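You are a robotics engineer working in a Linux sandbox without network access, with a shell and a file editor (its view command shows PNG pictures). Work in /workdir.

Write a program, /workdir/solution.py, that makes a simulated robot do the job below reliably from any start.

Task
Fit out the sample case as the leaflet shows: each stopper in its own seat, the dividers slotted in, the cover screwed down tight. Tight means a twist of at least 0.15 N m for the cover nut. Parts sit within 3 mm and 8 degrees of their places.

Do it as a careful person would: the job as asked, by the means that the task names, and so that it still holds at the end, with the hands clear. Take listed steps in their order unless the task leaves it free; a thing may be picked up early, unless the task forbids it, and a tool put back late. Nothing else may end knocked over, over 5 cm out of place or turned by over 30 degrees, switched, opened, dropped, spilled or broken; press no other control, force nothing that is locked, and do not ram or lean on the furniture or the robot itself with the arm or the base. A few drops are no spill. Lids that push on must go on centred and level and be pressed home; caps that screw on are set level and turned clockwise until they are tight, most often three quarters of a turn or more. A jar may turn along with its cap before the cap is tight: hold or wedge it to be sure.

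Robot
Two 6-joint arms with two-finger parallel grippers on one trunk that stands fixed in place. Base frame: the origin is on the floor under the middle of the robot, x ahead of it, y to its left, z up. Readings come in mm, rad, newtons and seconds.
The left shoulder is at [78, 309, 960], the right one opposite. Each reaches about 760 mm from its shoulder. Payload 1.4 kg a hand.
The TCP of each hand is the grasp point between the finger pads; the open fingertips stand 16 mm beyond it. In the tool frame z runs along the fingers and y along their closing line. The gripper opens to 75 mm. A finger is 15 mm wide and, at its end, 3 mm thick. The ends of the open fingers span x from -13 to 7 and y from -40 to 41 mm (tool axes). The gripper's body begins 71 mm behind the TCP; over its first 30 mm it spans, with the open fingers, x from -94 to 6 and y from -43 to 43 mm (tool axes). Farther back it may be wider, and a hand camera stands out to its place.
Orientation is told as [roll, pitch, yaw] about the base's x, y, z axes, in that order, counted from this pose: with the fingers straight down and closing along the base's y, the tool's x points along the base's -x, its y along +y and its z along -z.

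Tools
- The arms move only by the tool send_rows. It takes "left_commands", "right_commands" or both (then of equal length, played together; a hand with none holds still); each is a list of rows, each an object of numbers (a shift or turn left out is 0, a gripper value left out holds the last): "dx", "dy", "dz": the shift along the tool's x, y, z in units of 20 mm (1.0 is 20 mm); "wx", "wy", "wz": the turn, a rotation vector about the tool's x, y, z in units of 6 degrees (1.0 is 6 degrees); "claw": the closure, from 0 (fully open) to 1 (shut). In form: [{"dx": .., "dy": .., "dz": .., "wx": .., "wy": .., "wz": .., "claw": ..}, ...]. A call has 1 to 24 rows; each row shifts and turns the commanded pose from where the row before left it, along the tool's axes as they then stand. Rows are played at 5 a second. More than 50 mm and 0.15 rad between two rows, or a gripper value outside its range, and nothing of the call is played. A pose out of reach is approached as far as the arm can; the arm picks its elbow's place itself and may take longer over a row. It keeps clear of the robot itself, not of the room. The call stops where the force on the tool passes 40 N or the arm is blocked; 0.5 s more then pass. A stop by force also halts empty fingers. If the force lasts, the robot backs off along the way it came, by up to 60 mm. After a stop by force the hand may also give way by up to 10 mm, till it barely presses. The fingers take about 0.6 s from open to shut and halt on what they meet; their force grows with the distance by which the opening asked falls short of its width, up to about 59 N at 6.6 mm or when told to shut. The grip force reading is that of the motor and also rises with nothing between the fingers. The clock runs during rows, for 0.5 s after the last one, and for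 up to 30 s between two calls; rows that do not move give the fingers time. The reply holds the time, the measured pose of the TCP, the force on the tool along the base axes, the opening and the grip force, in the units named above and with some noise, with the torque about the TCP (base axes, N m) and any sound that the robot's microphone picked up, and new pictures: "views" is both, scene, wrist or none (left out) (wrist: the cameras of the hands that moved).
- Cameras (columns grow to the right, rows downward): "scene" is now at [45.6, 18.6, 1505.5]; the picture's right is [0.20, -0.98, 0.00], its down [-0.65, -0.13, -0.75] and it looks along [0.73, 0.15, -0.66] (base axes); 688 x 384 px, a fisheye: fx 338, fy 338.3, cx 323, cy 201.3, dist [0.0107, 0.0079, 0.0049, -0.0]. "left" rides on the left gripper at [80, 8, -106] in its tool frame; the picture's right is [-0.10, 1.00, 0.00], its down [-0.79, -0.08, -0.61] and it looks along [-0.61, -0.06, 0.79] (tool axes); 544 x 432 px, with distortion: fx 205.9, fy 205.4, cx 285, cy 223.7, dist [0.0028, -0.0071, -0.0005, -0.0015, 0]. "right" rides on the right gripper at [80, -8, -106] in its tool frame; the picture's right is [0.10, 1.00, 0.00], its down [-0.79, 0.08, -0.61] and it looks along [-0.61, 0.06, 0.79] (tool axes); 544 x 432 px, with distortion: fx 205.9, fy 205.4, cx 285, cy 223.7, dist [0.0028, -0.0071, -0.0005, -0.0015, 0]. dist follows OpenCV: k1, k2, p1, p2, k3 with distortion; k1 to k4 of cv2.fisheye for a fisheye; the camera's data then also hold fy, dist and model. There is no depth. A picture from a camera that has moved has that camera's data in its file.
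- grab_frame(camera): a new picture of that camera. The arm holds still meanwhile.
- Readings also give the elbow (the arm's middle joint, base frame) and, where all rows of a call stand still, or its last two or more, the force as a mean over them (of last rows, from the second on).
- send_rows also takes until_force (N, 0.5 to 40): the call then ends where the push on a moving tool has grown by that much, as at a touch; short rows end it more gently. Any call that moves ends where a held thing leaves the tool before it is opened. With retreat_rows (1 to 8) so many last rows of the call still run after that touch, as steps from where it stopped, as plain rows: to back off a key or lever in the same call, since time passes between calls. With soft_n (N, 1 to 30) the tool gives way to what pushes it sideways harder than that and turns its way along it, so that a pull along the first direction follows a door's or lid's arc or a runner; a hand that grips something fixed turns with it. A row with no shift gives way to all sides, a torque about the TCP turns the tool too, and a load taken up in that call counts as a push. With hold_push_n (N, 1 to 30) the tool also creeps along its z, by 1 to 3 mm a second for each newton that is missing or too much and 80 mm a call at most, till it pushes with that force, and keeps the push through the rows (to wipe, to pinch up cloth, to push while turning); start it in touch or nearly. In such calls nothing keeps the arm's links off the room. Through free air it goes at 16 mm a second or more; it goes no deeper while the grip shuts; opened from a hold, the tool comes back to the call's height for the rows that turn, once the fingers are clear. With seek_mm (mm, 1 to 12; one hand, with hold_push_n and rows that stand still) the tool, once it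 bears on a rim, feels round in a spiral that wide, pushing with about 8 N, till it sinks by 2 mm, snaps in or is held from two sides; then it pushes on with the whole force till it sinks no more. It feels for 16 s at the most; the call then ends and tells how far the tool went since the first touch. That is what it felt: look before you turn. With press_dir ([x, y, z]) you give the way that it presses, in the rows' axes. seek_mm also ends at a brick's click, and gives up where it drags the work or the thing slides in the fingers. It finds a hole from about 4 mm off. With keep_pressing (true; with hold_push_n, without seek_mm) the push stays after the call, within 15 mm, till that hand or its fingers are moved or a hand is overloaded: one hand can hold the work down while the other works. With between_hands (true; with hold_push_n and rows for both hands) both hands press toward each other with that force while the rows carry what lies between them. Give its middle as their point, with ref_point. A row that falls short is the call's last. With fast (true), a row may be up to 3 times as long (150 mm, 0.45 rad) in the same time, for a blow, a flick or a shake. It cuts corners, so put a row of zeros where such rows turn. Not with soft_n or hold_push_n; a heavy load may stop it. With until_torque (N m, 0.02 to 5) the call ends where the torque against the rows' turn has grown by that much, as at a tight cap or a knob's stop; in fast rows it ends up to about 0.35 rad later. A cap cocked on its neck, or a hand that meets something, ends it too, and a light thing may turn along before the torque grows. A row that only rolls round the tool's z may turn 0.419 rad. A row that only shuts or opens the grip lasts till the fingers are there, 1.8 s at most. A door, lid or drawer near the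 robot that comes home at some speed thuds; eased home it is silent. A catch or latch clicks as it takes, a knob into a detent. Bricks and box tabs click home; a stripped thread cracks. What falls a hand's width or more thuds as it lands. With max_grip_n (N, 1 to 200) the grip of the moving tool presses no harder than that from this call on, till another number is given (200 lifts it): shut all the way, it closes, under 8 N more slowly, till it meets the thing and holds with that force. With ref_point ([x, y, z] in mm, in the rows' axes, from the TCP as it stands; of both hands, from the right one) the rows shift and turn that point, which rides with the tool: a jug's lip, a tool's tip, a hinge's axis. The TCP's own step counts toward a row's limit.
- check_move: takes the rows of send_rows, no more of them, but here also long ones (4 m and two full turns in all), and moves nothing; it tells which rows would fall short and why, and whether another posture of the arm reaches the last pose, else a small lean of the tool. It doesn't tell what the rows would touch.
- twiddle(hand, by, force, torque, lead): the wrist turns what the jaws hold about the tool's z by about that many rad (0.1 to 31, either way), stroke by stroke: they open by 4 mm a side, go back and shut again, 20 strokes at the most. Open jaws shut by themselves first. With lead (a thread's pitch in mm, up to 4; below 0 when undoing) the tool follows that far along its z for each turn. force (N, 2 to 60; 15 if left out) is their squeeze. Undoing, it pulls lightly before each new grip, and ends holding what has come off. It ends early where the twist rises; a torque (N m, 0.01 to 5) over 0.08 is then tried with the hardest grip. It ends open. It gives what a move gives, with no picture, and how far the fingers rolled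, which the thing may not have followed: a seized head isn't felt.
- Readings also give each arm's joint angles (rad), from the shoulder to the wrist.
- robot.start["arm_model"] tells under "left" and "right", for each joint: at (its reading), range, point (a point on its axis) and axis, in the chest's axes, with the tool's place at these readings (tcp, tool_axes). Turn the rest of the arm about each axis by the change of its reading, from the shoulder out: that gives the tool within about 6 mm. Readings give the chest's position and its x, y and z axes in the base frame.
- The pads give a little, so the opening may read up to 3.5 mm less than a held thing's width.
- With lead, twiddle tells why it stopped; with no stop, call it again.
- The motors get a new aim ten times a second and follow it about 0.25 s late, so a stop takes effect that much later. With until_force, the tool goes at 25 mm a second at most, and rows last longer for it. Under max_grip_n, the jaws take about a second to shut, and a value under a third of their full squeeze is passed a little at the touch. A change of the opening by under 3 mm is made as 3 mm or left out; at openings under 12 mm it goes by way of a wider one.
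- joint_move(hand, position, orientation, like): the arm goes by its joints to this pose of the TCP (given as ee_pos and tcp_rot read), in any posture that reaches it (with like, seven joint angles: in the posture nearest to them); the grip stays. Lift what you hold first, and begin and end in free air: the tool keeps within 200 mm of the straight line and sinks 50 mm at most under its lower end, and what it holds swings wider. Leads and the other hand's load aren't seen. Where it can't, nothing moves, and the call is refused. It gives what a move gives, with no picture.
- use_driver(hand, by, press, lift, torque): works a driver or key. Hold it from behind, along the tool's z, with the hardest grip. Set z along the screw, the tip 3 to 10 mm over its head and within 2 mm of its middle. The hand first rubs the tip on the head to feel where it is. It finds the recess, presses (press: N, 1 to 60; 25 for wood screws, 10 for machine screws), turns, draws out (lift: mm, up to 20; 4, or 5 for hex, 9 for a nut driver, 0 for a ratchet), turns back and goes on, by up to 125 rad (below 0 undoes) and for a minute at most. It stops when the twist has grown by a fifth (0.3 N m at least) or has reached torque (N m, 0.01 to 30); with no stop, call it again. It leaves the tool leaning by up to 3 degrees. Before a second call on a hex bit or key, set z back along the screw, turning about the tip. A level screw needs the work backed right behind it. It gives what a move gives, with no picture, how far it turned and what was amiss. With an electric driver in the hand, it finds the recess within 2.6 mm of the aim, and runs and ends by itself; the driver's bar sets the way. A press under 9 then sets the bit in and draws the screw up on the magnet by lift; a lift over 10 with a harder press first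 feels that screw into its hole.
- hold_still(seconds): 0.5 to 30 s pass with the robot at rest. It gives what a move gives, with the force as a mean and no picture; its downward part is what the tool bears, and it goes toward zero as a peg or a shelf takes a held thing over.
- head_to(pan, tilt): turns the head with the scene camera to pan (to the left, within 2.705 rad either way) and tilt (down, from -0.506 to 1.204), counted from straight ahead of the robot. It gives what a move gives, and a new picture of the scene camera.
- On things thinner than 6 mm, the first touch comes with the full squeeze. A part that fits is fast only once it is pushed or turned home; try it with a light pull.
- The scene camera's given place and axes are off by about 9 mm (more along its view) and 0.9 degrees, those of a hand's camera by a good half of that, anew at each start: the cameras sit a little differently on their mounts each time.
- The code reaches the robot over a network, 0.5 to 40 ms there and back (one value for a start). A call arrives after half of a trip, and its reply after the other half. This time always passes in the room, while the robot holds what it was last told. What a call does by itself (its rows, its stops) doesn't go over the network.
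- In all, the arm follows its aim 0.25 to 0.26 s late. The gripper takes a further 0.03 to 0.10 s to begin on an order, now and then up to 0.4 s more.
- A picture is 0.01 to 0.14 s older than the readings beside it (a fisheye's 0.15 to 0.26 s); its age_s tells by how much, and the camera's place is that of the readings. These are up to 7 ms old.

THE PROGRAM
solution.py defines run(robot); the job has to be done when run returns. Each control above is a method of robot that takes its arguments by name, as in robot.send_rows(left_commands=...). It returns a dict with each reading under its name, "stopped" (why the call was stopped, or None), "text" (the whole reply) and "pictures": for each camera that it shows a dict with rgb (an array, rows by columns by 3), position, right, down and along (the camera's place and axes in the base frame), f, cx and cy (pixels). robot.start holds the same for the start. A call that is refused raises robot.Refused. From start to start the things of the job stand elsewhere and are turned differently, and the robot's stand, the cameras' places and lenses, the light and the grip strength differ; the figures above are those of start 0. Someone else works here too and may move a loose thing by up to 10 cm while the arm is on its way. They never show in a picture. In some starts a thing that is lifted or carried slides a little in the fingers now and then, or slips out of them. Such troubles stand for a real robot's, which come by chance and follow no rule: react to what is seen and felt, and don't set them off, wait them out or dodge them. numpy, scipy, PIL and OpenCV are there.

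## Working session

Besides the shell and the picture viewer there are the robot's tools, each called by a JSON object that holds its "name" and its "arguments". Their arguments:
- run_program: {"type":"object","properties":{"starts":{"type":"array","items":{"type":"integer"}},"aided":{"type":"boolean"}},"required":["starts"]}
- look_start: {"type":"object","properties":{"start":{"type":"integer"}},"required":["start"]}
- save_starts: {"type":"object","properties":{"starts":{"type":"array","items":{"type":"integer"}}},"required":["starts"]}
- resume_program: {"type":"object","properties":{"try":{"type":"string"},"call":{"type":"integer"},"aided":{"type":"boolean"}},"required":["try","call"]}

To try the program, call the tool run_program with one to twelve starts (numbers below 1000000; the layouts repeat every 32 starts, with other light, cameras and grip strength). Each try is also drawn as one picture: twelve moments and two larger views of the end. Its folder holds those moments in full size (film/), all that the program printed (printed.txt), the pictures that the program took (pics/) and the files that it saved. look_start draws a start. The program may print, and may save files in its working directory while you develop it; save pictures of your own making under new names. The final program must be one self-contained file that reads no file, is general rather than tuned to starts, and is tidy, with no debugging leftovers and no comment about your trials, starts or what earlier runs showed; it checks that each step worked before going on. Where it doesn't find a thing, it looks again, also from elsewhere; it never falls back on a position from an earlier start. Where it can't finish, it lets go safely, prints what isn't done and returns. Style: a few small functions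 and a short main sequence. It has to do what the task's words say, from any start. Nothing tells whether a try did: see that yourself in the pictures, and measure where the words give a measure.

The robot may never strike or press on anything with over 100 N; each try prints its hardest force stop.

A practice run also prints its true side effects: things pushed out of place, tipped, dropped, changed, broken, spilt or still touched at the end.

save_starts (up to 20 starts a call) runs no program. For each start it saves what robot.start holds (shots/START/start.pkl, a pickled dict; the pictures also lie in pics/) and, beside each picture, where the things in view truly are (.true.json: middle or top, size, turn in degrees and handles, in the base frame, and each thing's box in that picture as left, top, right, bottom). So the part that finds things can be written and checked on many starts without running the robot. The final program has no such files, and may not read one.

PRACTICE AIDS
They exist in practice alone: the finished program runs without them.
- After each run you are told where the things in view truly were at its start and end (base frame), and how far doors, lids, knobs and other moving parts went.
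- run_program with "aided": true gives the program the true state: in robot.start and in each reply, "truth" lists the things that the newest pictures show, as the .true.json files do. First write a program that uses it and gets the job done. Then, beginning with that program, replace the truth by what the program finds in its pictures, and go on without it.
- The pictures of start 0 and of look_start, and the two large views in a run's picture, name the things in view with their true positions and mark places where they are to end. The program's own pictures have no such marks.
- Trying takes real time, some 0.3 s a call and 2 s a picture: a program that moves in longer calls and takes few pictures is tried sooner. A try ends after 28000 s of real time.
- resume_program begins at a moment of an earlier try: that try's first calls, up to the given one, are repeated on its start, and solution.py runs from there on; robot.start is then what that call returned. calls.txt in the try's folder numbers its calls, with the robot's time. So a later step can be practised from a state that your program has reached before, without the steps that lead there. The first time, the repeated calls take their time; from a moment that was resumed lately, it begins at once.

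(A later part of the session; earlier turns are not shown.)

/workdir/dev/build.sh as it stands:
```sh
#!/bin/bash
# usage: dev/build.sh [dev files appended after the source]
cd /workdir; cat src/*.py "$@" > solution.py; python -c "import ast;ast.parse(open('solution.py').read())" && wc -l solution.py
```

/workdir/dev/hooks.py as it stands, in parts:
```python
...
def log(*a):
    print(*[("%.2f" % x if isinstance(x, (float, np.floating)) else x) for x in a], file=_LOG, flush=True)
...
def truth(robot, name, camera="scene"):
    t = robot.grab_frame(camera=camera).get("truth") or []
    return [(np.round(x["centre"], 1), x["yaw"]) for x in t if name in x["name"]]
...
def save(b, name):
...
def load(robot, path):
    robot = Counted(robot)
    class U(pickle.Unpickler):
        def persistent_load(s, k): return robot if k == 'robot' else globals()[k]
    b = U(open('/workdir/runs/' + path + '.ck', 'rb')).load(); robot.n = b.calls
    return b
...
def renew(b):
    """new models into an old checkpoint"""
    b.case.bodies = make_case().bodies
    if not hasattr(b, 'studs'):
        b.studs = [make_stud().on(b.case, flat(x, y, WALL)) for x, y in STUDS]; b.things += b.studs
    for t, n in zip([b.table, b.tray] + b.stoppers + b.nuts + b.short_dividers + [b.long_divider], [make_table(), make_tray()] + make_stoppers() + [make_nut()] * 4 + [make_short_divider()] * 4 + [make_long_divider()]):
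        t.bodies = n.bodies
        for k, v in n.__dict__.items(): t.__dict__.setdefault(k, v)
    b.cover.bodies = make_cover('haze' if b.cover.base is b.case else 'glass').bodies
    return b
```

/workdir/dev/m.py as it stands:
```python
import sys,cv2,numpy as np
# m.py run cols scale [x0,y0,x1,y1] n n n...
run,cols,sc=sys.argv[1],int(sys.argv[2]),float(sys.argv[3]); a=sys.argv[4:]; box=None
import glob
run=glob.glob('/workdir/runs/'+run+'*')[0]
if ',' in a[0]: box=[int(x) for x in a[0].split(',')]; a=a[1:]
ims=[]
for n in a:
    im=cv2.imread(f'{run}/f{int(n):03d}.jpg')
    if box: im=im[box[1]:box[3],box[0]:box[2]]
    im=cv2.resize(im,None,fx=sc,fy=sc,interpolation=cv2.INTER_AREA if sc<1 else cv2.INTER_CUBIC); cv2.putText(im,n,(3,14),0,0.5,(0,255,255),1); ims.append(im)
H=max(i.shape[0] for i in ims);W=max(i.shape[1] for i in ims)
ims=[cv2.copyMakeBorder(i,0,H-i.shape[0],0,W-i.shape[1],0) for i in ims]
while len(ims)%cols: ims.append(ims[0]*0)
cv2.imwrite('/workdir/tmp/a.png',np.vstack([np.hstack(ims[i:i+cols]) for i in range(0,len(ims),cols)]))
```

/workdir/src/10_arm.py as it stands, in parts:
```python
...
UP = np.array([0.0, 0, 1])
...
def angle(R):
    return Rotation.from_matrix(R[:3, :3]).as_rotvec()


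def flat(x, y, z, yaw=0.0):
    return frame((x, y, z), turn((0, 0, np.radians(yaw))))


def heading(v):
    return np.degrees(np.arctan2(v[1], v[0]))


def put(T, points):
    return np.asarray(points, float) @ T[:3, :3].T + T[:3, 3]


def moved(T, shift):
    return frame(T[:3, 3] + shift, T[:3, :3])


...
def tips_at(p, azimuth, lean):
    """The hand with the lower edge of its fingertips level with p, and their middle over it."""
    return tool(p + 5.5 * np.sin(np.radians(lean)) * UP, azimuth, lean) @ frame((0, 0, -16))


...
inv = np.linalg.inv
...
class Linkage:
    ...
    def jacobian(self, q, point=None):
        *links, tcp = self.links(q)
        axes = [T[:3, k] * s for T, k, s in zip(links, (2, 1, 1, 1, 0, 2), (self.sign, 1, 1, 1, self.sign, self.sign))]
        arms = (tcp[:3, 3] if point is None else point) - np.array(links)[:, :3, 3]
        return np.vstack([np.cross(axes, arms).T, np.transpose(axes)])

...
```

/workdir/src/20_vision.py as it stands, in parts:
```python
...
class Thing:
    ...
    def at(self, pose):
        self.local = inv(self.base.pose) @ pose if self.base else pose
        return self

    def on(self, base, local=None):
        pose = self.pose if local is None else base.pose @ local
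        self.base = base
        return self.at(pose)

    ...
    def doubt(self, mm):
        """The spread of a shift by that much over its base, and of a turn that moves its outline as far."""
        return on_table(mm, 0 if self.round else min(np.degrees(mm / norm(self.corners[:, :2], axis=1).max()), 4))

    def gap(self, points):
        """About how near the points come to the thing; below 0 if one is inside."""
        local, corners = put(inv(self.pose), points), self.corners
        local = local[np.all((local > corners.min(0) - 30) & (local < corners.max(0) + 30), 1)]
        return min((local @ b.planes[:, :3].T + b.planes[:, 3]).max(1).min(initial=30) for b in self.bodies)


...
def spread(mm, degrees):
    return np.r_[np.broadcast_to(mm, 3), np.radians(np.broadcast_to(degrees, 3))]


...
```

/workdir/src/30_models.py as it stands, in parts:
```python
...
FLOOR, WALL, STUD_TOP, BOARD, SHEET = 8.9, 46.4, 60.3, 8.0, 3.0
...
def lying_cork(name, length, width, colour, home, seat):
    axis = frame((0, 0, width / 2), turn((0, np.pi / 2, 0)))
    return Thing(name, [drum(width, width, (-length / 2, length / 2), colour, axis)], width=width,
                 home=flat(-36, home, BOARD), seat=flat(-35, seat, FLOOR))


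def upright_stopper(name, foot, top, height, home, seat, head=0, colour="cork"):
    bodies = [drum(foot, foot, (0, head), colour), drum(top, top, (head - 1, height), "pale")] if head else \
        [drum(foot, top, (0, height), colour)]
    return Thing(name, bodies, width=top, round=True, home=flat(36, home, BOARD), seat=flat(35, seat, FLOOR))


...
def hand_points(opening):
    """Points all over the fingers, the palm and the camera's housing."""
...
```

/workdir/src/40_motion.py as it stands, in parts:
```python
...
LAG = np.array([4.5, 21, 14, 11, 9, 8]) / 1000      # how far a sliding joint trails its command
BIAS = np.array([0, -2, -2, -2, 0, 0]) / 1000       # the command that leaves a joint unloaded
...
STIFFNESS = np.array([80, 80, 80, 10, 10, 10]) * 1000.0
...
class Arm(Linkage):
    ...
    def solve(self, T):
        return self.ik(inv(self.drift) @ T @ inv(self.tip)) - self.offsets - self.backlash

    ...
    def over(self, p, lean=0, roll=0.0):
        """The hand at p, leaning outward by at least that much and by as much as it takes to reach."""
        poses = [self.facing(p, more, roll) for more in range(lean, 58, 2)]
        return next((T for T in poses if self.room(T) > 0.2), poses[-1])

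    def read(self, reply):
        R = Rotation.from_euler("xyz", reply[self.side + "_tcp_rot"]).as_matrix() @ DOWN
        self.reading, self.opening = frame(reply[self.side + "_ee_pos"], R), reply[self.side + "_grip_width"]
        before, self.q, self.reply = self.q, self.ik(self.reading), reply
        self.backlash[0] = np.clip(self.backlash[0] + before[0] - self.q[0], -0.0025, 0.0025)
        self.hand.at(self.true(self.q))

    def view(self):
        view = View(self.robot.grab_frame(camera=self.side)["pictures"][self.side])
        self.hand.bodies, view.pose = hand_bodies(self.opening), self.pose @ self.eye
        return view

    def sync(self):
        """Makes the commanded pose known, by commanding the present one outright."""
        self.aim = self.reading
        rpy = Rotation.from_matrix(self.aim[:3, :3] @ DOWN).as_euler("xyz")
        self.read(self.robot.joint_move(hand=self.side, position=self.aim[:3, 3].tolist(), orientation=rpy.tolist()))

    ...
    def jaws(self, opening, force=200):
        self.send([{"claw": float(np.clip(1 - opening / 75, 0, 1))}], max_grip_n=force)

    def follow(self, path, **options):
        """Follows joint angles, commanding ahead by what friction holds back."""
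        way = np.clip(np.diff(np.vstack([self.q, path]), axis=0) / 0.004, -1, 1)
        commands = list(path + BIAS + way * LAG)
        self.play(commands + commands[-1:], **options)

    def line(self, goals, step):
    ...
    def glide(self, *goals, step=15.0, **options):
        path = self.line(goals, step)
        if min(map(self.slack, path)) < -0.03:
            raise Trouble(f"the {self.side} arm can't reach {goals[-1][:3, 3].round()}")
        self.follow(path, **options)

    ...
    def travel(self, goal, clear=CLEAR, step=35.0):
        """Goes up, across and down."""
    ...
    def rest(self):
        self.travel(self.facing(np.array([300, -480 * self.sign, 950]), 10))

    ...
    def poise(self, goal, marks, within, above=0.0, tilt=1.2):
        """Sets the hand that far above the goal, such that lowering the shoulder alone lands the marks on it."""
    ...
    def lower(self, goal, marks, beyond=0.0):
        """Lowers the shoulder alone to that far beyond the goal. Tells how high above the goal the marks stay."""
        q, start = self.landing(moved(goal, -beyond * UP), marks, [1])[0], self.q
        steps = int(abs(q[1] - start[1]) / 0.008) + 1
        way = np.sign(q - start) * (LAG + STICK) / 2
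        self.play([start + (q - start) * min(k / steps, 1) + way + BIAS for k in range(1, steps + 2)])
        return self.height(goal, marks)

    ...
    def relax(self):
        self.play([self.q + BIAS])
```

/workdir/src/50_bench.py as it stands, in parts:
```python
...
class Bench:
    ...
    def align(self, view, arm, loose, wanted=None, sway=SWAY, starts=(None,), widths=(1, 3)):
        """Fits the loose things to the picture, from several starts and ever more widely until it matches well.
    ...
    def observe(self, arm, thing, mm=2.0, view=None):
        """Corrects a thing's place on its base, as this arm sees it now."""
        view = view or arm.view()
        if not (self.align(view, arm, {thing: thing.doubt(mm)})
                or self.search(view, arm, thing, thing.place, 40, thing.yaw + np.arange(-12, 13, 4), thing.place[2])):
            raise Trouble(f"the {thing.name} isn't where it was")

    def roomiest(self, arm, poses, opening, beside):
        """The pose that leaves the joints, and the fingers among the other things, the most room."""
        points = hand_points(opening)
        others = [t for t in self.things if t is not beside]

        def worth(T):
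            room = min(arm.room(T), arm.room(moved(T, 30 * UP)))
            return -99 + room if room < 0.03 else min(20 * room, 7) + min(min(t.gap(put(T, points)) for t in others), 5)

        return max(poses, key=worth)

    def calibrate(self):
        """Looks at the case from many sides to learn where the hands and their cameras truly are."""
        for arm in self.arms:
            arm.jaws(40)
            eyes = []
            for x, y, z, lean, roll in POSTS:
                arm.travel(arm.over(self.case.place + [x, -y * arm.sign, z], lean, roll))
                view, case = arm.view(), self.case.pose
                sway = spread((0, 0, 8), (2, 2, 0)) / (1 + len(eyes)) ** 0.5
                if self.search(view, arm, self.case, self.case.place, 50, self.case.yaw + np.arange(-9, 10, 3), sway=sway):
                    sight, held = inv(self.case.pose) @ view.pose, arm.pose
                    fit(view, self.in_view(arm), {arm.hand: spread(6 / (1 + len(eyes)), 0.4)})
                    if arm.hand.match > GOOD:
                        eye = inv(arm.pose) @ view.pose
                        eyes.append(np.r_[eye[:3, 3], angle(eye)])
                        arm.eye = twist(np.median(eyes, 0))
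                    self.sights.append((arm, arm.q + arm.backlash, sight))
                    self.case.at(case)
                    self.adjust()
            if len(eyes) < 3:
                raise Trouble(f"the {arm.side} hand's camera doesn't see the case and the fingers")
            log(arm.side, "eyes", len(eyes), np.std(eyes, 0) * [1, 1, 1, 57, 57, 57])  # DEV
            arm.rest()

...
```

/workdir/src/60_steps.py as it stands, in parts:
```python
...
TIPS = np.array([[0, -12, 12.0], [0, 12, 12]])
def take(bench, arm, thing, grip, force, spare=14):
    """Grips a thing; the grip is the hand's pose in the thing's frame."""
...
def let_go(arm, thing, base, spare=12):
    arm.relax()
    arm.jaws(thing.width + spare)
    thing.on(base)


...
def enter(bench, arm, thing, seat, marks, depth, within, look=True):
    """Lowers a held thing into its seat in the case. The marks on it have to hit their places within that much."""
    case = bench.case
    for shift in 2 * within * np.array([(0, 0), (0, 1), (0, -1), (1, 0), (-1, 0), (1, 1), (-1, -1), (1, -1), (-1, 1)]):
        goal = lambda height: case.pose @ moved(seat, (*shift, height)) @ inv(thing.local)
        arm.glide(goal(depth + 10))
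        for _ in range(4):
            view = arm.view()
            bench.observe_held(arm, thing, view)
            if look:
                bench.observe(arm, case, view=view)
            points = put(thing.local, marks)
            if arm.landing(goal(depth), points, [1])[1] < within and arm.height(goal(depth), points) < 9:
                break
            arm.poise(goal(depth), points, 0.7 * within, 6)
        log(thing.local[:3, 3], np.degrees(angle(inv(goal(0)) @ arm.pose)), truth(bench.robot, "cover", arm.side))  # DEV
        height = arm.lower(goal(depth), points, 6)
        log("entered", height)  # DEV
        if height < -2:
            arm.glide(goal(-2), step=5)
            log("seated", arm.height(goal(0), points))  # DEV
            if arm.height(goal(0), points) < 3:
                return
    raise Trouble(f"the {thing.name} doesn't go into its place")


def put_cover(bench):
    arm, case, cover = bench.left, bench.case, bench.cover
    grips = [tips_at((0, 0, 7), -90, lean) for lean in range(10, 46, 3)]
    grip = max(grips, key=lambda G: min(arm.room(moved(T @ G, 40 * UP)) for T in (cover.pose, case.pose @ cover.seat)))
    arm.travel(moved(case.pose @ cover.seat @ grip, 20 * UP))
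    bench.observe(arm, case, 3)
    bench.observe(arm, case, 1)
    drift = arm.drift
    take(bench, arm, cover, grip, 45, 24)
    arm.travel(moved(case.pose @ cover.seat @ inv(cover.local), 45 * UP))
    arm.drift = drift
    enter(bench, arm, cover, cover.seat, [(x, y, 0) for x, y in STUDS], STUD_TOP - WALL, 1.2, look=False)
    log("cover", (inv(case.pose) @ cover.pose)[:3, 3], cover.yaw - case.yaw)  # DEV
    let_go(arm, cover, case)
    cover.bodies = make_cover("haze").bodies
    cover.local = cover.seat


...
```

View /workdir/tmp/a.png

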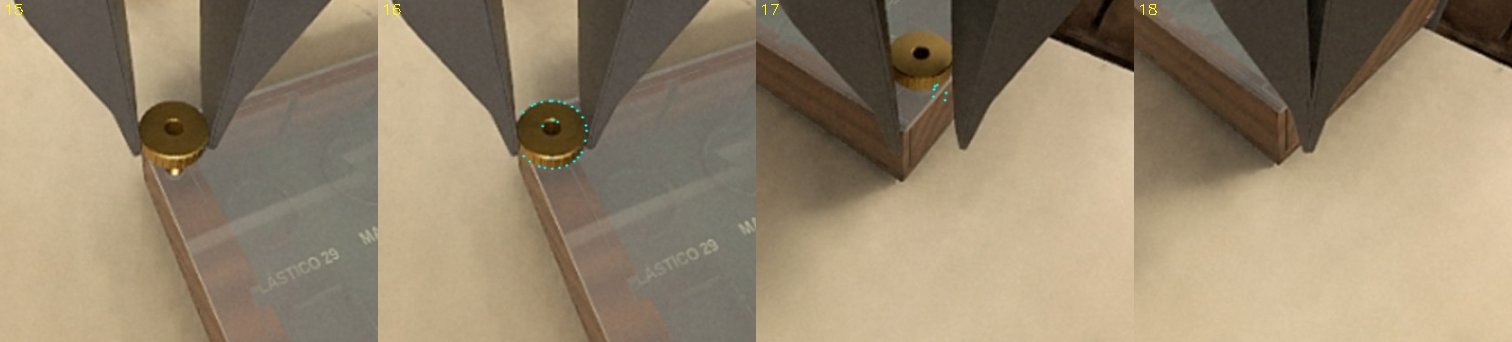

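```bash
cd /workdir && python - <<'E'
p='/workdir/src/40_motion.py'; s=open(p).read()
s=s.replace('''    def follow(self, path, **options):
        """Follows joint angles, commanding ahead by what friction holds back."""
        way = np.clip(np.diff(np.vstack([self.q, path]), axis=0) / 0.004, -1, 1)
        commands = list(path + BIAS + way * LAG)
''','''    def follow(self, path, push=0.0, **options):
        """Follows joint angles, commanding ahead by what friction holds back, and pushing down with that force."""
        way = np.clip(np.diff(np.vstack([self.q, path]), axis=0) / 0.004, -1, 1)
        commands = list(path + BIAS + way * LAG - [self.jacobian(q)[2] * push / STIFFNESS for q in path])
''')
open(p,'w').write(s)
E
cat > dev/x7.py <<'E'
def main(robot):
    b=renew(load(robot,'020_start0/nut')); a=b.left; nut=b.nuts[0]; stud=b.studs[0]; case=b.case
    def look():
        v=a.view()
        b.align(v,a,{case:case.doubt(2),b.cover:b.cover.doubt(0.5),nut:spread((0.2,0.2,1.5),0)})
        log('  nut',nut.local[:3,3],'case',case.place,case.yaw)
    nut.on(stud,flat(0,0,STUD_TOP-WALL-4)); look()
    hand=lambda side,h: tips_at(nut.place+h*UP,heading(stud.place-a.base)+side,0)
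    now=0
    for k in range(7):
        grip=inv(flat(*nut.place,heading(-a.pose[:3,0])))@a.pose; y0=heading(-a.pose[:3,0]); c=heading(stud.place-a.base); z=nut.place
        ys=np.linspace(y0,c-102,4)
        for y1,y2 in zip(ys,ys[1:]):
            a.follow(np.array([a.solve(flat(*z,y)@grip) for y in np.linspace(y1,y2,int((y1-y2)/7.5)+2)[1:]]),push=2)
            log('   yaw %.1f'%(heading(-a.pose[:3,0])-y2),put(a.pose@inv(grip),(0,0,0))-z,a.reply['left_moment'],a.reply['left_contact_force'],a.opening,a.reply.get('sound'))
        a.relax(); a.jaws(48); look()
        a.follow(a.line([hand(-102,15)],10))
        a.follow(np.array([a.solve(hand(s,15)) for s in np.linspace(-102,102,28)]))
        look()
        a.glide(hand(102,5)); a.poise(hand(102,3.5),TIPS,1.2,tilt=2)
        a.jaws(0,12); a.relax(); log(k,'grip',a.opening,a.reply['t'],(inv(a.pose)@nut.pose)[:3,3])
    log([t for t in b.robot.grab_frame(camera='left')['truth'] if 'nut' in t['name']])
    save(b,'wound')
E
dev/build.sh dev/hooks.py dev/x7.py
```

```text
1140 solution.py
```

{"name": "resume_program", "arguments": {"try": "020_start0", "call": 259, "aided": true}}

```text
start 0: the program ran to its end; ended at 504 s after 109 calls; force stops 0; side effects: show nut is still touched; picture: runs/021_start0/film.png
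truly, at the start (base frame, mm): sample case middle [582.0, 12.0, 770.0], turned -90.0 degrees; long wine cork middle [457.0, -399.0, 760.0], turned -95.0 degrees; natural wine cork middle [470.0, -246.0, 760.0], turned -95.0 degrees; fat sparkling cork middle [452.0, -450.0, 763.0], turned -95.0 degrees; dark granule cork middle [465.0, -297.0, 759.0], turned -95.0 degrees; short wine cork middle [461.0, -348.0, 759.0], turned -95.0 degrees; plastic-top stopper middle [533.0, -354.0, 764.0], turned -95.0 degrees; wood-top stopper middle [524.0, -456.0, 765.0], turned -95.0 degrees; jar bung middle [542.0, -253.0, 760.0], turned -95.0 degrees; metal-top stopper middle [537.0, -303.0, 764.0], turned -95.0 degrees; tapered flask cork middle [528.0, -405.0, 764.0], turned -95.0 degrees; long divider middle [705.0, -27.0, 766.0], turned -88.0 degrees; short divider middle [642.0, -307.0, 766.0], turned -118.0 degrees; short divider middle [673.0, -324.0, 766.0], turned -118.0 degrees; short divider middle [705.0, -341.0, 766.0], turned -118.0 degrees; short divider middle [737.0, -358.0, 766.0], turned -118.0 degrees
truly, at the end (base frame, mm): sample case middle [443.0, -1.0, 770.0], turned -93.0 degrees; long wine cork middle [457.0, -399.0, 760.0], turned -95.0 degrees; natural wine cork middle [470.0, -246.0, 760.0], turned -95.0 degrees; fat sparkling cork middle [452.0, -450.0, 763.0], turned -95.0 degrees; dark granule cork middle [465.0, -297.0, 759.0], turned -95.0 degrees; short wine cork middle [461.0, -348.0, 759.0], turned -95.0 degrees; plastic-top stopper middle [533.0, -354.0, 764.0], turned -95.0 degrees; wood-top stopper middle [524.0, -456.0, 765.0], turned -95.0 degrees; jar bung middle [542.0, -253.0, 760.0], turned -95.0 degrees; metal-top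 stopper middle [537.0, -303.0, 764.0], turned -95.0 degrees; tapered flask cork middle [528.0, -405.0, 764.0], turned -95.0 degrees; long divider middle [705.0, -27.0, 766.0], turned -88.0 degrees; short divider middle [642.0, -307.0, 766.0], turned -118.0 degrees; short divider middle [673.0, -324.0, 766.0], turned -118.0 degrees; short divider middle [705.0, -341.0, 766.0], turned -118.0 degrees; short divider middle [737.0, -358.0, 766.0], turned -118.0 degrees
```

```bash
cd /workdir && grep -v -e nudge -e poise -e '^ *m 0' -e fit runs/021_start0/log.txt | tr -s ' ' | sed 's/None//' | cut -c1-500 | awk '{printf "%s%s",$0,(/yaw/?"":"\n")}' | cut -c1-520; grep fit runs/021_start0/log.txt | awk '{printf "%s ",$(NF-1)}'; n=$(ls runs/021_start0/*.jpg | wc -l); python dev/m.py 021 4 0.9 340,300,760,680 2 3 $((n-2)) $n
```

```text
 nut [ 0. -0.01 10.3 ] case [439.39 7.8 740. ] -1.64
 yaw 0.6 [-0.26 -0.7 1.29] [-0.02, 0.0, 0.04] [3.8, -1.1, 3.2] 24.90  yaw 0.6 [-1.27 -0.73 0.8 ] [-0.01, -0.06, 0.0] [3.3, -1.7, 3.7] 24.90  yaw 0.8 [-1.33 1.13 0.56] [-0.02, -0.06, 0.07] [2.0, -0.4, 2.9] 24.90  nut [ 0. -0. 10.42] case [438.04 8.33 740. ] -1.47
 nut [ 0. 0. 10.1] case [438.8 8.56 740. ] -1.58
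0 grip 24.40 354.50 [ 0.24 0.29 20.46]
 yaw 0.6 [ 0.65 0.11 -0.95] [0.01, -0.02, 0.03] [-4.6, 1.0, 1.2] 24.20  yaw 0.4 [ 1.19 -1.61 -0.07] [0.07, -0.09, 0.05] [3.1, -1.8, 1.6] 24.20  yaw 0.8 [ 0.44 0.42 -0.45] [-0.08, -0.11, 0.05] [2.6, -1.2, 2.6] 24.20  nut [-0.01 0.01 10.03] case [438.78 9.27 740. ] -1.64
 nut [-0.03 0.01 9.44] case [438.83 8.68 740. ] -1.85
1 grip 24.20 377.80 [-0.33 -0.12 20.3 ]
 yaw 0.6 [-0.22 -0. -1.01] [0.08, 0.03, 0.03] [-3.5, 0.1, 0.7] 24.20  yaw 0.3 [ 0.31 -1.31 -0.11] [0.01, -0.02, 0.06] [4.3, -1.2, 3.6] 24.20  yaw 0.8 [-0.52 0.5 -0.1 ] [-0.07, -0.06, 0.07] [2.7, -1.2, 2.6] 24.20  nut [-0.05 0.03 9.61] case [438.44 8.76 740. ] -1.73
 nut [-0.04 0.04 9.13] case [439.66 8.5 740. ] -1.75
2 grip 24.40 401.20 [ 0.27 -0.08 20.22]
 yaw 0.7 [-0.71 -0.12 -1.2 ] [0.09, 0.07, 0.02] [-3.7, 0.5, 1.1] 24.40  yaw 0.4 [ 0.19 -1.09 -0.11] [0.0, -0.06, 0.08] [3.6, -1.1, 2.5] 24.40  yaw 0.4 [-0.08 0.88 -0.26] [-0.05, -0.02, 0.06] [3.8, -1.3, 1.8] 24.40  nut [-0.05 0.05 8.99] case [439.09 9.38 740. ] -1.76
 nut [-0.06 0.04 8.26] case [439.5 8.97 740. ] -1.96
3 grip 24.60 425.70 [-0.17 -0.12 19.64]
 yaw 0.7 [ 0. 0.3 -1.1] [0.05, 0.06, 0.01] [-4.8, 0.5, 0.5] 24.60  yaw 0.3 [ 0.62 -1.39 0.02] [0.04, -0.02, 0.06] [4.6, -1.8, 2.4] 24.60  yaw 0.5 [-0.3 0.62 -0.53] [-0.06, -0.03, 0.05] [2.8, -1.9, 2.3] 24.60  nut [-0.06 0.03 8.3 ] case [439.26 8.96 740. ] -1.80
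 nut [-0.06 0.03 7.97] case [439.42 9.03 740. ] -2.08
4 grip 24.20 451.10 [-0.2 -0.1 20.45]
 yaw 0.4 [-0.03 0.14 -1.05] [0.04, -0.01, 0.02] [-5.2, 0.8, 0.8] 24.20  yaw 0.4 [ 0.9 -0.95 -0.18] [-0.03, -0.02, 0.04] [4.1, -2.5, 3.3] 24.20  yaw 0.2 [-0.25 0.15 -0.15] [0.01, 0.04, 0.05] [3.4, -1.2, 2.5] 24.20  nut [-0.07 0.05 7.98] case [439.37 8.72 740. ] -2.04
 nut [-0.07 0.04 7.47] case [439.85 9.2 740. ] -2.14
5 grip 24.20 476.10 [-0.24 -0.71 18.38]
 yaw 0.3 [-0.14 -0.3 -1.41] [0.07, 0.05, 0.04] [-4.2, 0.5, 1.2] 24.20  yaw 0.3 [ 0.2 -1.73 0.05] [0.02, -0.04, 0.06] [3.7, -2.2, 3.9] 24.20  yaw 0.7 [-1.15 0.88 -0.71] [-0.09, -0.05, 0.06] [1.8, -1.1, 3.5] 24.20  nut [-0.09 0.05 7.33] case [439.51 9.35 740. ] -2.00
 nut [-0.08 0.04 6.95] case [440.28 9.5 740. ] -2.08
6 grip 24.40 504.00 [ 0.22 -0.09 20.38]
[]
SAVED wound call 368 t 504.00
0.65 0.75 0.63 0.70 0.63 0.75 0.63 0.72 0.64 0.74 0.82 0.71 0.79 0.73 0.77 
```

View /workdir/tmp/a.png

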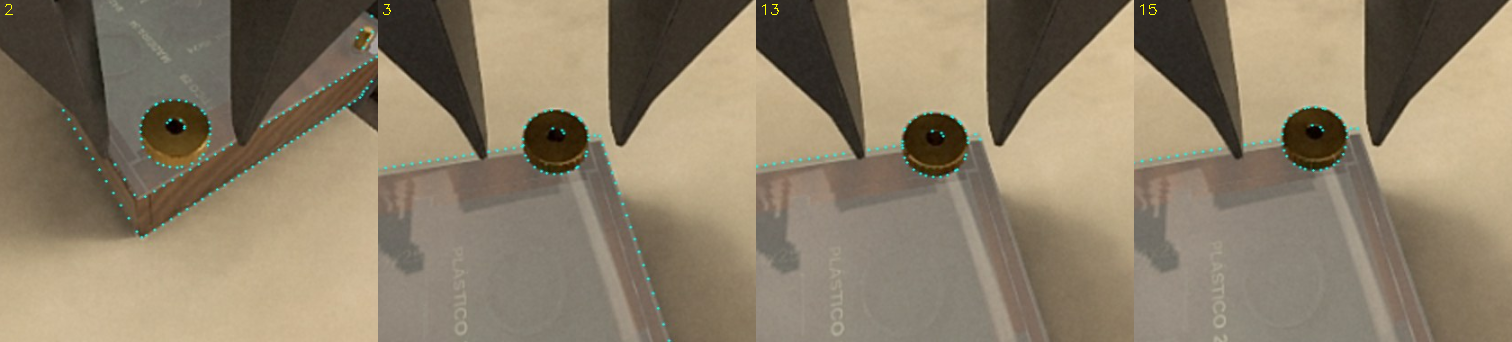

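```bash
cd /workdir && cat > dev/x7.py <<'E'
def main(robot):
    b=renew(load(robot,'021_start0/wound')); a=b.left; nut=b.nuts[0]; stud=b.studs[0]; case=b.case
    def look():
        v=a.view()
        b.align(v,a,{case:case.doubt(2),b.cover:b.cover.doubt(0.5),nut:spread((0.2,0.2,1.5),0)})
        log('  nut %.2f'%nut.local[2,3],'case',case.place[:2],case.yaw)
    hand=lambda side,h: tips_at(nut.place+h*UP,heading(stud.place-a.base)+side,0)
    for k in range(11):
        grip=inv(flat(*nut.place,heading(-a.pose[:3,0])))@a.pose; y0=heading(-a.pose[:3,0]); c=heading(stud.place-a.base); z=nut.place
        ys=np.linspace(y0,c-102,2 if k<6 else 9)
        for y1,y2 in zip(ys,ys[1:]):
            a.follow(np.array([a.solve(flat(*z,y)@grip) for y in np.linspace(y1,y2,int((y1-y2)/7.5)+2)[1:]]),push=2)
            log('   yaw %.1f'%(heading(-a.pose[:3,0])-y2),a.reply['left_moment'][2],a.reply.get('sound'))
        a.relax(); a.jaws(48)
        if k>5: look()
        if k==5: save(b,'near')
        a.follow(a.line([hand(-102,15)],10))
        a.follow(np.array([a.solve(hand(s,15)) for s in np.linspace(-102,102,28)]))
        look()
        a.glide(hand(102,5)); a.poise(hand(102,3.5),TIPS,1.2,tilt=2)
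        a.jaws(0,12); a.relax(); log(k,'grip',a.opening,a.reply['left_grasp_force'],a.reply['t'])
    a.jaws(48); a.rest()
E
dev/build.sh dev/hooks.py dev/x7.py
```

```text
1139 solution.py
```

{"name": "resume_program", "arguments": {"try": "021_start0", "call": 368}}

```text
start 0: the program ran to its end; ended at 600 s after 53 calls; force stops 0; side effects: none; picture: runs/022_start0/film.png
truly, at the start (base frame, mm): sample case middle [582.0, 12.0, 770.0], turned -90.0 degrees; long wine cork middle [457.0, -399.0, 760.0], turned -95.0 degrees; natural wine cork middle [470.0, -246.0, 760.0], turned -95.0 degrees; fat sparkling cork middle [452.0, -450.0, 763.0], turned -95.0 degrees; dark granule cork middle [465.0, -297.0, 759.0], turned -95.0 degrees; short wine cork middle [461.0, -348.0, 759.0], turned -95.0 degrees; plastic-top stopper middle [533.0, -354.0, 764.0], turned -95.0 degrees; wood-top stopper middle [524.0, -456.0, 765.0], turned -95.0 degrees; jar bung middle [542.0, -253.0, 760.0], turned -95.0 degrees; metal-top stopper middle [537.0, -303.0, 764.0], turned -95.0 degrees; tapered flask cork middle [528.0, -405.0, 764.0], turned -95.0 degrees; long divider middle [705.0, -27.0, 766.0], turned -88.0 degrees; short divider middle [642.0, -307.0, 766.0], turned -118.0 degrees; short divider middle [673.0, -324.0, 766.0], turned -118.0 degrees; short divider middle [705.0, -341.0, 766.0], turned -118.0 degrees; short divider middle [737.0, -358.0, 766.0], turned -118.0 degrees
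truly, at the end (base frame, mm): sample case middle [442.0, 2.0, 770.0], turned -92.0 degrees; long wine cork middle [457.0, -399.0, 760.0], turned -95.0 degrees; natural wine cork middle [470.0, -246.0, 760.0], turned -95.0 degrees; fat sparkling cork middle [452.0, -450.0, 763.0], turned -95.0 degrees; dark granule cork middle [465.0, -297.0, 759.0], turned -95.0 degrees; short wine cork middle [461.0, -348.0, 759.0], turned -95.0 degrees; plastic-top stopper middle [533.0, -354.0, 764.0], turned -95.0 degrees; wood-top stopper middle [524.0, -456.0, 765.0], turned -95.0 degrees; jar bung middle [542.0, -253.0, 760.0], turned -95.0 degrees; metal-top stopper middle [537.0, -303.0, 764.0], turned -95.0 degrees; tapered flask cork middle [528.0, -405.0, 764.0], turned -95.0 degrees; long divider middle [705.0, -27.0, 766.0], turned -88.0 degrees; short divider middle [642.0, -307.0, 766.0], turned -118.0 degrees; short divider middle [673.0, -324.0, 766.0], turned -118.0 degrees; short divider middle [705.0, -341.0, 766.0], turned -118.0 degrees; short divider middle [737.0, -358.0, 766.0], turned -118.0 degrees
CRASH
```

```bash
cd /workdir; grep -v -e nudge -e poise -e '^ *m 0' -e fit runs/022_start0/log.txt | tr -s ' ' | sed 's/None//; s/yaw/;/' | cut -c1-500 | awk '{printf "%s%s",$0,(/grip|SAVED/?"\n":"")}' | cut -c1-520
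```

```text
 ; 0.9 0.00  nut 6.36 case [440.55 9.35] -2.180 grip 24.90 8.10 527.10
 ; 0.6 0.04  nut 5.83 case [440.14 9.39] -2.271 grip 24.20 15.00 551.30
 ; 0.5 0.04  nut 5.43 case [440.9 9.44] -2.402 grip 24.60 8.50 573.10
 ; 0.6 0.05  nut 4.87 case [440.97 9.26] -2.563 grip 24.60 12.30 594.90
CRASH ^^ File "solution.py", line 637, in follow self.play(commands + commands[-1:], **options) ~~~~~~~~~^^^^^^^^^^^^^^^^^^^^^^^^^^^^^^^^^^^^^ File "solution.py", line 628, in play self.send(rows, **options) ~~~~~~~~~^^^^^^^^^^^^^^^^^ File "solution.py", line 614, in send raise Trouble(f"the {self.side} arm was stopped: {why}")<run_path>.Trouble: the left arm was stopped: stopped in row 18 (left hand): the held thing left the tool; the commanded pose is now the measured one
```

```bash
cd /workdir && tail -n 22 runs/022_start0/log.txt | grep -v '^ ' | head -3; grep poise runs/022_start0/log.txt | tail -n 4; ls runs/022_start0/film | tail -n 4; tail -n 6 runs/022_start0/calls.txt; python dev/m.py 022 4 0.9 340,300,760,680 1 2 3 4
```

```text
2 grip 24.60 8.50 573.10
3 grip 24.60 12.30 594.90
CRASH ^^
   poise 4.15 0.26 h 1.7
   poise 0.97 1.23 h 0.7
   poise 2.01 0.58 h 1.9
   poise 0.66 0.42 h 0.0
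08_519s.png
09_547s.png
10_578s.png
11_600s.png
416 590.7 s send_rows
417 591.9 s send_rows
418 594.2 s send_rows
419 594.9 s send_rows
420 599.5 s send_rows
421 600.2 s joint_move
```

View /workdir/runs/022_start0/film.png

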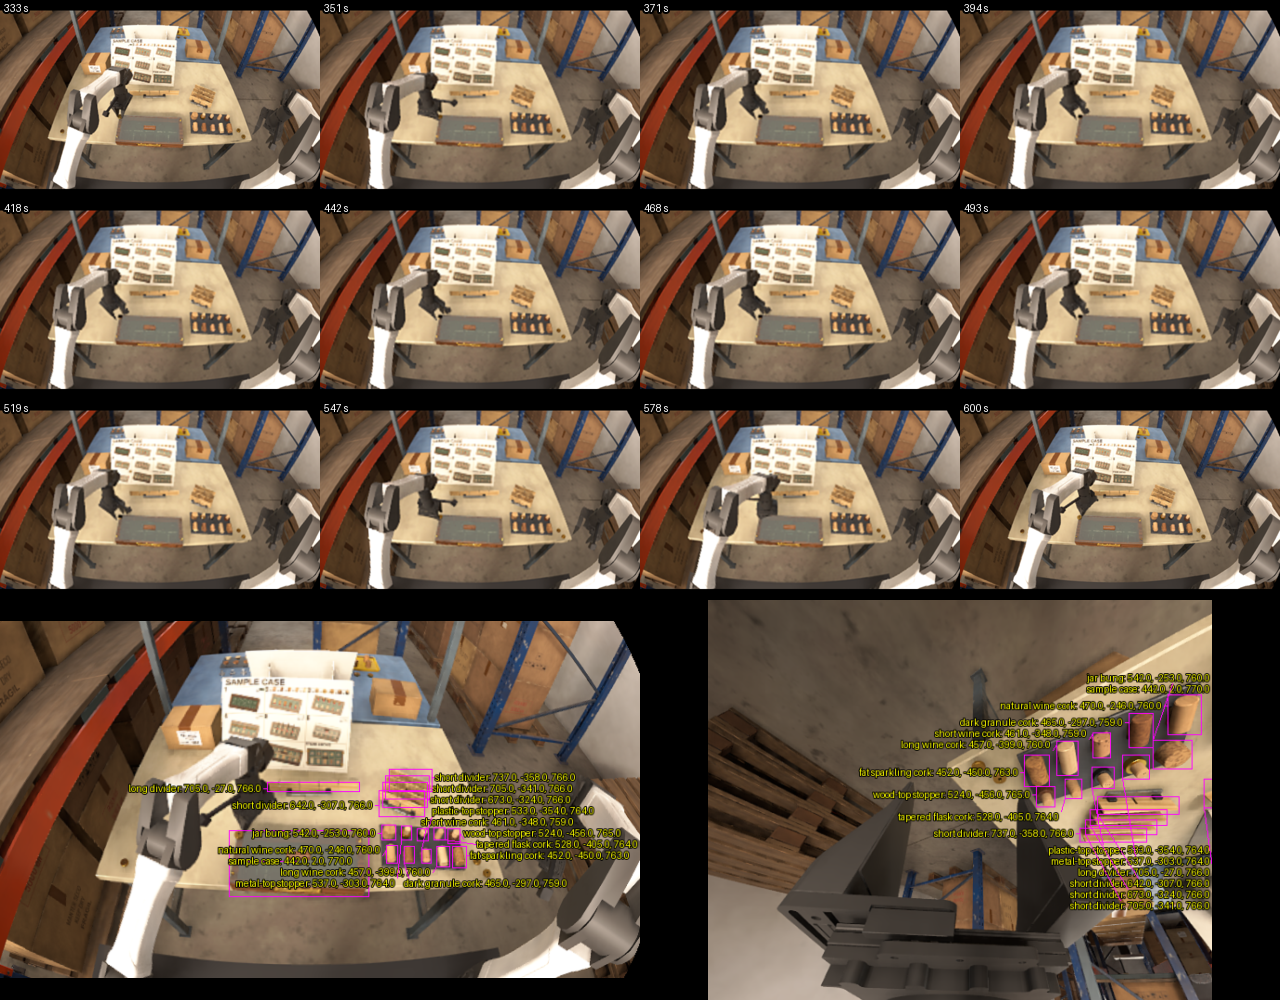

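```bash
cd /workdir && cat > dev/x7.py <<'E'
def main(robot):
    b=renew(load(robot,'021_start0/wound')); b.robot.n=419; a=b.left; nut=b.nuts[0]; stud=b.studs[0]; case=b.case
    a.read(robot.start); a.sync(); nut.local[2,3]=4.87
    def look():
        v=a.view()
        b.align(v,a,{case:case.doubt(2),b.cover:b.cover.doubt(0.5),nut:spread((0.2,0.2,1.5),0)})
        log('  nut %.2f'%nut.local[2,3],'case',case.place[:2],case.yaw)
    hand=lambda side,h: tips_at(nut.place+h*UP,heading(stud.place-a.base)+side,0)
    look()
    for k in range(6):
        grip=inv(flat(*nut.place,heading(-a.pose[:3,0])))@a.pose; y0=heading(-a.pose[:3,0]); c=heading(stud.place-a.base); z=nut.place
        ys=np.linspace(y0,c-102,9)
        try:
          for y1,y2 in zip(ys,ys[1:]):
            a.follow(np.array([a.solve(flat(*z,y)@grip) for y in np.linspace(y1,y2,int((y1-y2)/7.5)+2)[1:]]),push=2)
            log('   yaw %.1f'%(heading(-a.pose[:3,0])-y2),a.reply['left_moment'][2],np.round(put(a.pose@inv(grip),(0,0,0))-z,1),a.reply.get('sound'))
        except Trouble as e: log(e, a.opening, put(a.pose@inv(grip),(0,0,0))-z)
        look(); a.relax(); a.jaws(48)
        s0=heading(-a.pose[:3,0])-c
        a.follow(a.line([hand(s0,15)],10))
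        a.follow(np.array([a.solve(hand(s,15)) for s in np.linspace(s0,102,28)]))
        look()
        a.glide(hand(102,5)); a.poise(hand(102,3.5),TIPS,1.2,tilt=2)
        a.jaws(0,12); a.relax(); log(k,'grip',a.opening,a.reply['left_grasp_force'],a.reply['t'])
        save(b,'g%d'%k)
    a.jaws(48); a.rest()
E
dev/build.sh dev/hooks.py dev/x7.py
```

```text
1143 solution.py
```

{"name": "resume_program", "arguments": {"try": "022_start0", "call": 419}}

```text
start 0: the program ran to its end; ended at 770 s after 123 calls; force stops 0; side effects: none; picture: runs/023_start0/film.png
truly, at the start (base frame, mm): sample case middle [582.0, 12.0, 770.0], turned -90.0 degrees; long wine cork middle [457.0, -399.0, 760.0], turned -95.0 degrees; natural wine cork middle [470.0, -246.0, 760.0], turned -95.0 degrees; fat sparkling cork middle [452.0, -450.0, 763.0], turned -95.0 degrees; dark granule cork middle [465.0, -297.0, 759.0], turned -95.0 degrees; short wine cork middle [461.0, -348.0, 759.0], turned -95.0 degrees; plastic-top stopper middle [533.0, -354.0, 764.0], turned -95.0 degrees; wood-top stopper middle [524.0, -456.0, 765.0], turned -95.0 degrees; jar bung middle [542.0, -253.0, 760.0], turned -95.0 degrees; metal-top stopper middle [537.0, -303.0, 764.0], turned -95.0 degrees; tapered flask cork middle [528.0, -405.0, 764.0], turned -95.0 degrees; long divider middle [705.0, -27.0, 766.0], turned -88.0 degrees; short divider middle [642.0, -307.0, 766.0], turned -118.0 degrees; short divider middle [673.0, -324.0, 766.0], turned -118.0 degrees; short divider middle [705.0, -341.0, 766.0], turned -118.0 degrees; short divider middle [737.0, -358.0, 766.0], turned -118.0 degrees
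truly, at the end (base frame, mm): sample case middle [447.0, 3.0, 770.0], turned -94.0 degrees; long wine cork middle [457.0, -399.0, 760.0], turned -95.0 degrees; natural wine cork middle [470.0, -246.0, 760.0], turned -95.0 degrees; fat sparkling cork middle [452.0, -450.0, 763.0], turned -95.0 degrees; dark granule cork middle [465.0, -297.0, 759.0], turned -95.0 degrees; short wine cork middle [461.0, -348.0, 759.0], turned -95.0 degrees; plastic-top stopper middle [533.0, -354.0, 764.0], turned -95.0 degrees; wood-top stopper middle [524.0, -456.0, 765.0], turned -95.0 degrees; jar bung middle [542.0, -253.0, 760.0], turned -95.0 degrees; metal-top stopper middle [537.0, -303.0, 764.0], turned -95.0 degrees; tapered flask cork middle [528.0, -405.0, 764.0], turned -95.0 degrees; long divider middle [705.0, -27.0, 766.0], turned -88.0 degrees; short divider middle [642.0, -307.0, 766.0], turned -118.0 degrees; short divider middle [673.0, -324.0, 766.0], turned -118.0 degrees; short divider middle [705.0, -341.0, 766.0], turned -118.0 degrees; short divider middle [737.0, -358.0, 766.0], turned -118.0 degrees
```

```bash
cd /workdir; grep -v -e nudge -e poise -e '^ *m 0' -e fit runs/023_start0/log.txt | tr -s ' ' | sed 's/None//; s/yaw/;/' | cut -c1-500 | awk '{printf "%s%s",$0,(/SAVED/?"\n":"")}' | cut -c1-620
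```

```text
 nut 4.55 case [441.72 10.71] -2.50 ; 0.7 0.08 [-0.9 -1.1 -1.2]  ; 0.6 0.00 [ 0.6 -0.7 -2.3]  ; 0.8 0.08 [ 1.7 -1.3 -2.3]  ; 1.0 0.14 [ 2.6 -2.4 -2. ]  ; 1.0 0.12 [ 1.7 -2.5 -2.3]  ; 1.4 0.15 [ 0.6 -3.1 -2.9]  ; 1.4 0.20 [-0.7 0.5 -3.3]  ; 1.2 0.09 [ 2.8 4.8 -3.2]  nut 4.52 case [439.78 8.28] -2.86 nut 4.42 case [445.1 9.22] -3.510 grip 24.20 14.10 624.30SAVED g0 call 441 t 624.30
 ; 0.8 0.08 [ 0.2 1.3 -1.6]  ; 0.6 0.06 [-0.1 -0.4 -2. ]  ; 0.9 0.08 [ 0.5 -0.7 -1.9]  ; 0.9 0.08 [ 1.5 -1.2 -1.5]  ; 1.1 0.09 [ 1.6 -2. -2.1]  ; 1.1 0.11 [ 1. -2.1 -3.5]  ; 1.0 0.13 [ 0.2 -2. -3.9]  ; 0.7 0.05 [-0.1 -0.6 -4.6]  nut 5.00 case [443.94 8.64] -3.82 nut 4.31 case [449.43 7.82] -4.501 grip 24.20 14.40 651.70SAVED g1 call 460 t 651.70
 ; 0.6 0.05 [ 0.1 1.9 -1.9]  ; 0.7 0.05 [ 1.2 0.5 -1.9]  ; 0.7 0.06 [ 2.2 -1.1 -2. ]  ; 0.8 0.13 [ 4.3 -4. -0.6]  ; 0.7 0.13 [ 0.9 -1.6 -2.1]  ; 1.0 0.17 [ 0.3 -2. -3.2]  ; 0.7 0.12 [-0.4 -4.1 -3.2]  ; 0.4 0.09 [-4.3 -5.9 -3.2]  nut 4.77 case [449.28 9.92] -4.65 nut 4.29 case [448.66 8.62] -4.562 grip 24.20 14.90 680.40SAVED g2 call 480 t 680.40
 ; 0.8 0.06 [ 0.6 1.6 -1.9]  ; 0.6 0.05 [ 1.7 0.4 -2.2]  ; 0.3 0.07 [ 2.3 -0.9 -2.1]  ; 0.8 0.12 [ 3.9 -4.9 0. ]  ; 1.1 0.09 [ 0.3 -0.8 -2.2]  ; 1.0 0.12 [ 0.9 -2.2 -3.1]  ; 1.1 0.16 [-0.1 -1.7 -3.7]  ; 0.7 0.04 [-1.4 -2.1 -3.8]  nut 4.68 case [448.29 9.67] -4.80 nut 4.30 case [448.32 8.19] -4.633 grip 24.20 14.60 710.30SAVED g3 call 501 t 710.30
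 ; 0.7 0.02 [ 0.3 1.6 -1.9]  ; 0.6 0.04 [-0.4 0.4 -2.5]  ; 0.8 0.11 [ 2.1 0.3 -2.5]  ; 0.9 0.10 [ 3.1 -3.2 -0.8]  ; 0.8 0.10 [ 2.1 -0.5 -2.5]  ; 1.0 0.16 [ 1.9 -1.3 -3.1]  ; 0.9 0.11 [ 0.8 -0.9 -4.1]  ; 0.3 0.05 [ 0.3 -0.6 -4.6]  nut 4.67 case [448.05 9.44] -4.95 nut 4.51 case [452. 8.33] -5.904 grip 24.20 14.80 737.70SAVED g4 call 520 t 737.70
 ; 0.4 0.07 [ 0. 1.4 -1.9]  ; 0.6 0.05 [ 2.4 0.7 -2.3]  ; 0.6 0.05 [ 9.1 -4.1 0.1] the left arm was stopped: stopped in row 5 (left hand): the held thing left the tool; the commanded pose is now the measured one 0.00 [10.55 -8.15 3.07] nut 6.63 case [448.84 3.65] -3.66 nut 4.11 case [444.55 12.89] -2.755 grip 24.40 7.10 764.90SAVED g5 call 539 t 764.90
```

```bash
cd /workdir
python - <<'E'
p='/workdir/src/50_bench.py'; s=open(p).read()
a=s.index('    def roomiest'); b=s.index('    def calibrate')
s=s[:a]+'''    def ease(self, arm, T, opening, beside):
        """How much room a hand pose leaves the joints, and the fingers among the other things."""
        room = min(arm.room(T), arm.room(moved(T, 30 * UP)))
        if room < 0.03:
            return room - 99
        points = put(T, hand_points(opening))
        return min(20 * room, 7) + min(min(t.gap(points) for t in self.things if t is not beside), 5)

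    def roomiest(self, arm, poses, opening, beside):
        return max(poses, key=lambda T: self.ease(arm, T, opening, beside))

'''+s[b:]
open(p,'w').write(s)
p='/workdir/src/60_steps.py'; s=open(p).read()
s=s.replace('''        log(thing.local[:3, 3], np.degrees(angle(inv(goal(0)) @ arm.pose)), truth(bench.robot, "cover", arm.side))  # DEV
        height = arm.lower(goal(depth), points, 6)
        log("entered", height)  # DEV
        if height < -2:
            arm.glide(goal(-2), step=5)
            log("seated", arm.height(goal(0), points))  # DEV
            if arm.height(goal(0), points) < 3:
                return
''','''        log("held", thing.local[:3, 3], "tilt", np.degrees(angle(inv(goal(0)) @ arm.pose)))  # DEV
        height = arm.lower(goal(depth), points, 6)
        log("entered", height)  # DEV
        if height < -1:
            arm.glide(goal(-2), step=5)
            log("seated", (inv(case.pose @ seat) @ thing.pose)[:3, 3])  # DEV
            if arm.height(goal(0), points) < 2.5:
                return
''')
s=s.replace('''def put_cover(bench):''','''def put_stopper(bench, stopper):
    arm, case = bench.right, bench.case
    sides = range(-80, 81, 20) if stopper.round else [0]
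    stopper.at(stopper.pose @ flat(0, 0, 0, -stopper.yaw * stopper.round))
    options = []
    for lean in range(8, 41, 4):
        grips = [tips_at((0, 0, stopper.hold), side, lean) for side in sides]
        ends = [[bench.ease(arm, T @ G, stopper.width + spare, stopper) for G in grips]
                for T, spare in ((stopper.pose, 14), (case.pose @ stopper.seat, 8))]
        pick, place = (np.argmax(np.array(end) - 0.01 * np.abs(sides)) for end in ends)
        options.append((ends[0][pick] + ends[1][place] - 0.03 * lean, lean, sides[pick], sides[place]))
    worth, lean, pick, place = max(options)
    log(stopper.name, worth, lean, pick, place)  # DEV
    take(bench, arm, stopper, tips_at((0, 0, stopper.hold), pick, lean), 7)
    seat = stopper.seat @ flat(0, 0, 0, place - pick)
    arm.travel(moved(case.pose @ seat @ inv(stopper.local), 45 * UP))
    bench.observe(arm, case, 3)
    marks = [(0, 0, 0)] if stopper.round else [(x, 0, 0) for x in (-20, 20)]
    enter(bench, arm, stopper, seat, marks, 3, 0.8)
    let_go(arm, stopper, case, 8)
    arm.glide(moved(arm.pose, 25 * UP), step=5)
    arm.glide(arm.over(stopper.place + [15, 0, 70], 5))
    view = arm.view()
    bench.observe(arm, case, view=view)
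    stopper.local = seat
    ok = bench.align(view, arm, {stopper: stopper.doubt(1.5)}, sway=np.zeros(6))
    log("placed", ok, (inv(seat) @ stopper.local)[:3, 3], heading((inv(seat) @ stopper.local)[:3, 0]), arm.reply["t"])  # DEV


def put_cover(bench):''')
open(p,'w').write(s)
p='/workdir/src/30_models.py'; s=open(p).read()
s=s.replace("colour, axis)], width=width,\n","colour, axis)], width=width, hold=width / 2 - 5,\n")
s=s.replace("width=top, round=True, home=flat(36, home, BOARD), seat=flat(35, seat, FLOOR))","width=top if head else (foot + top) / 2, hold=max(head + 3.5, height - 18), round=True,\n                 home=flat(36, home, BOARD), seat=flat(35, seat, FLOOR))")
open(p,'w').write(s)
E
sed -i 's/for k, v in n.__dict__.items(): t.__dict__.setdefault(k, v)/t.__dict__.update({k: v for k, v in n.__dict__.items() if k not in ("base", "local")})/' dev/hooks.py
cat > dev/x8.py <<'E'
def main(robot):
    b=renew(load(robot,'018_start0/drawn'))
    for s in b.stoppers:
        put_stopper(b,s)
    b.right.rest(); save(b,'stoppers')
E
dev/build.sh dev/hooks.py dev/x8.py
```

```text
1152 solution.py
```

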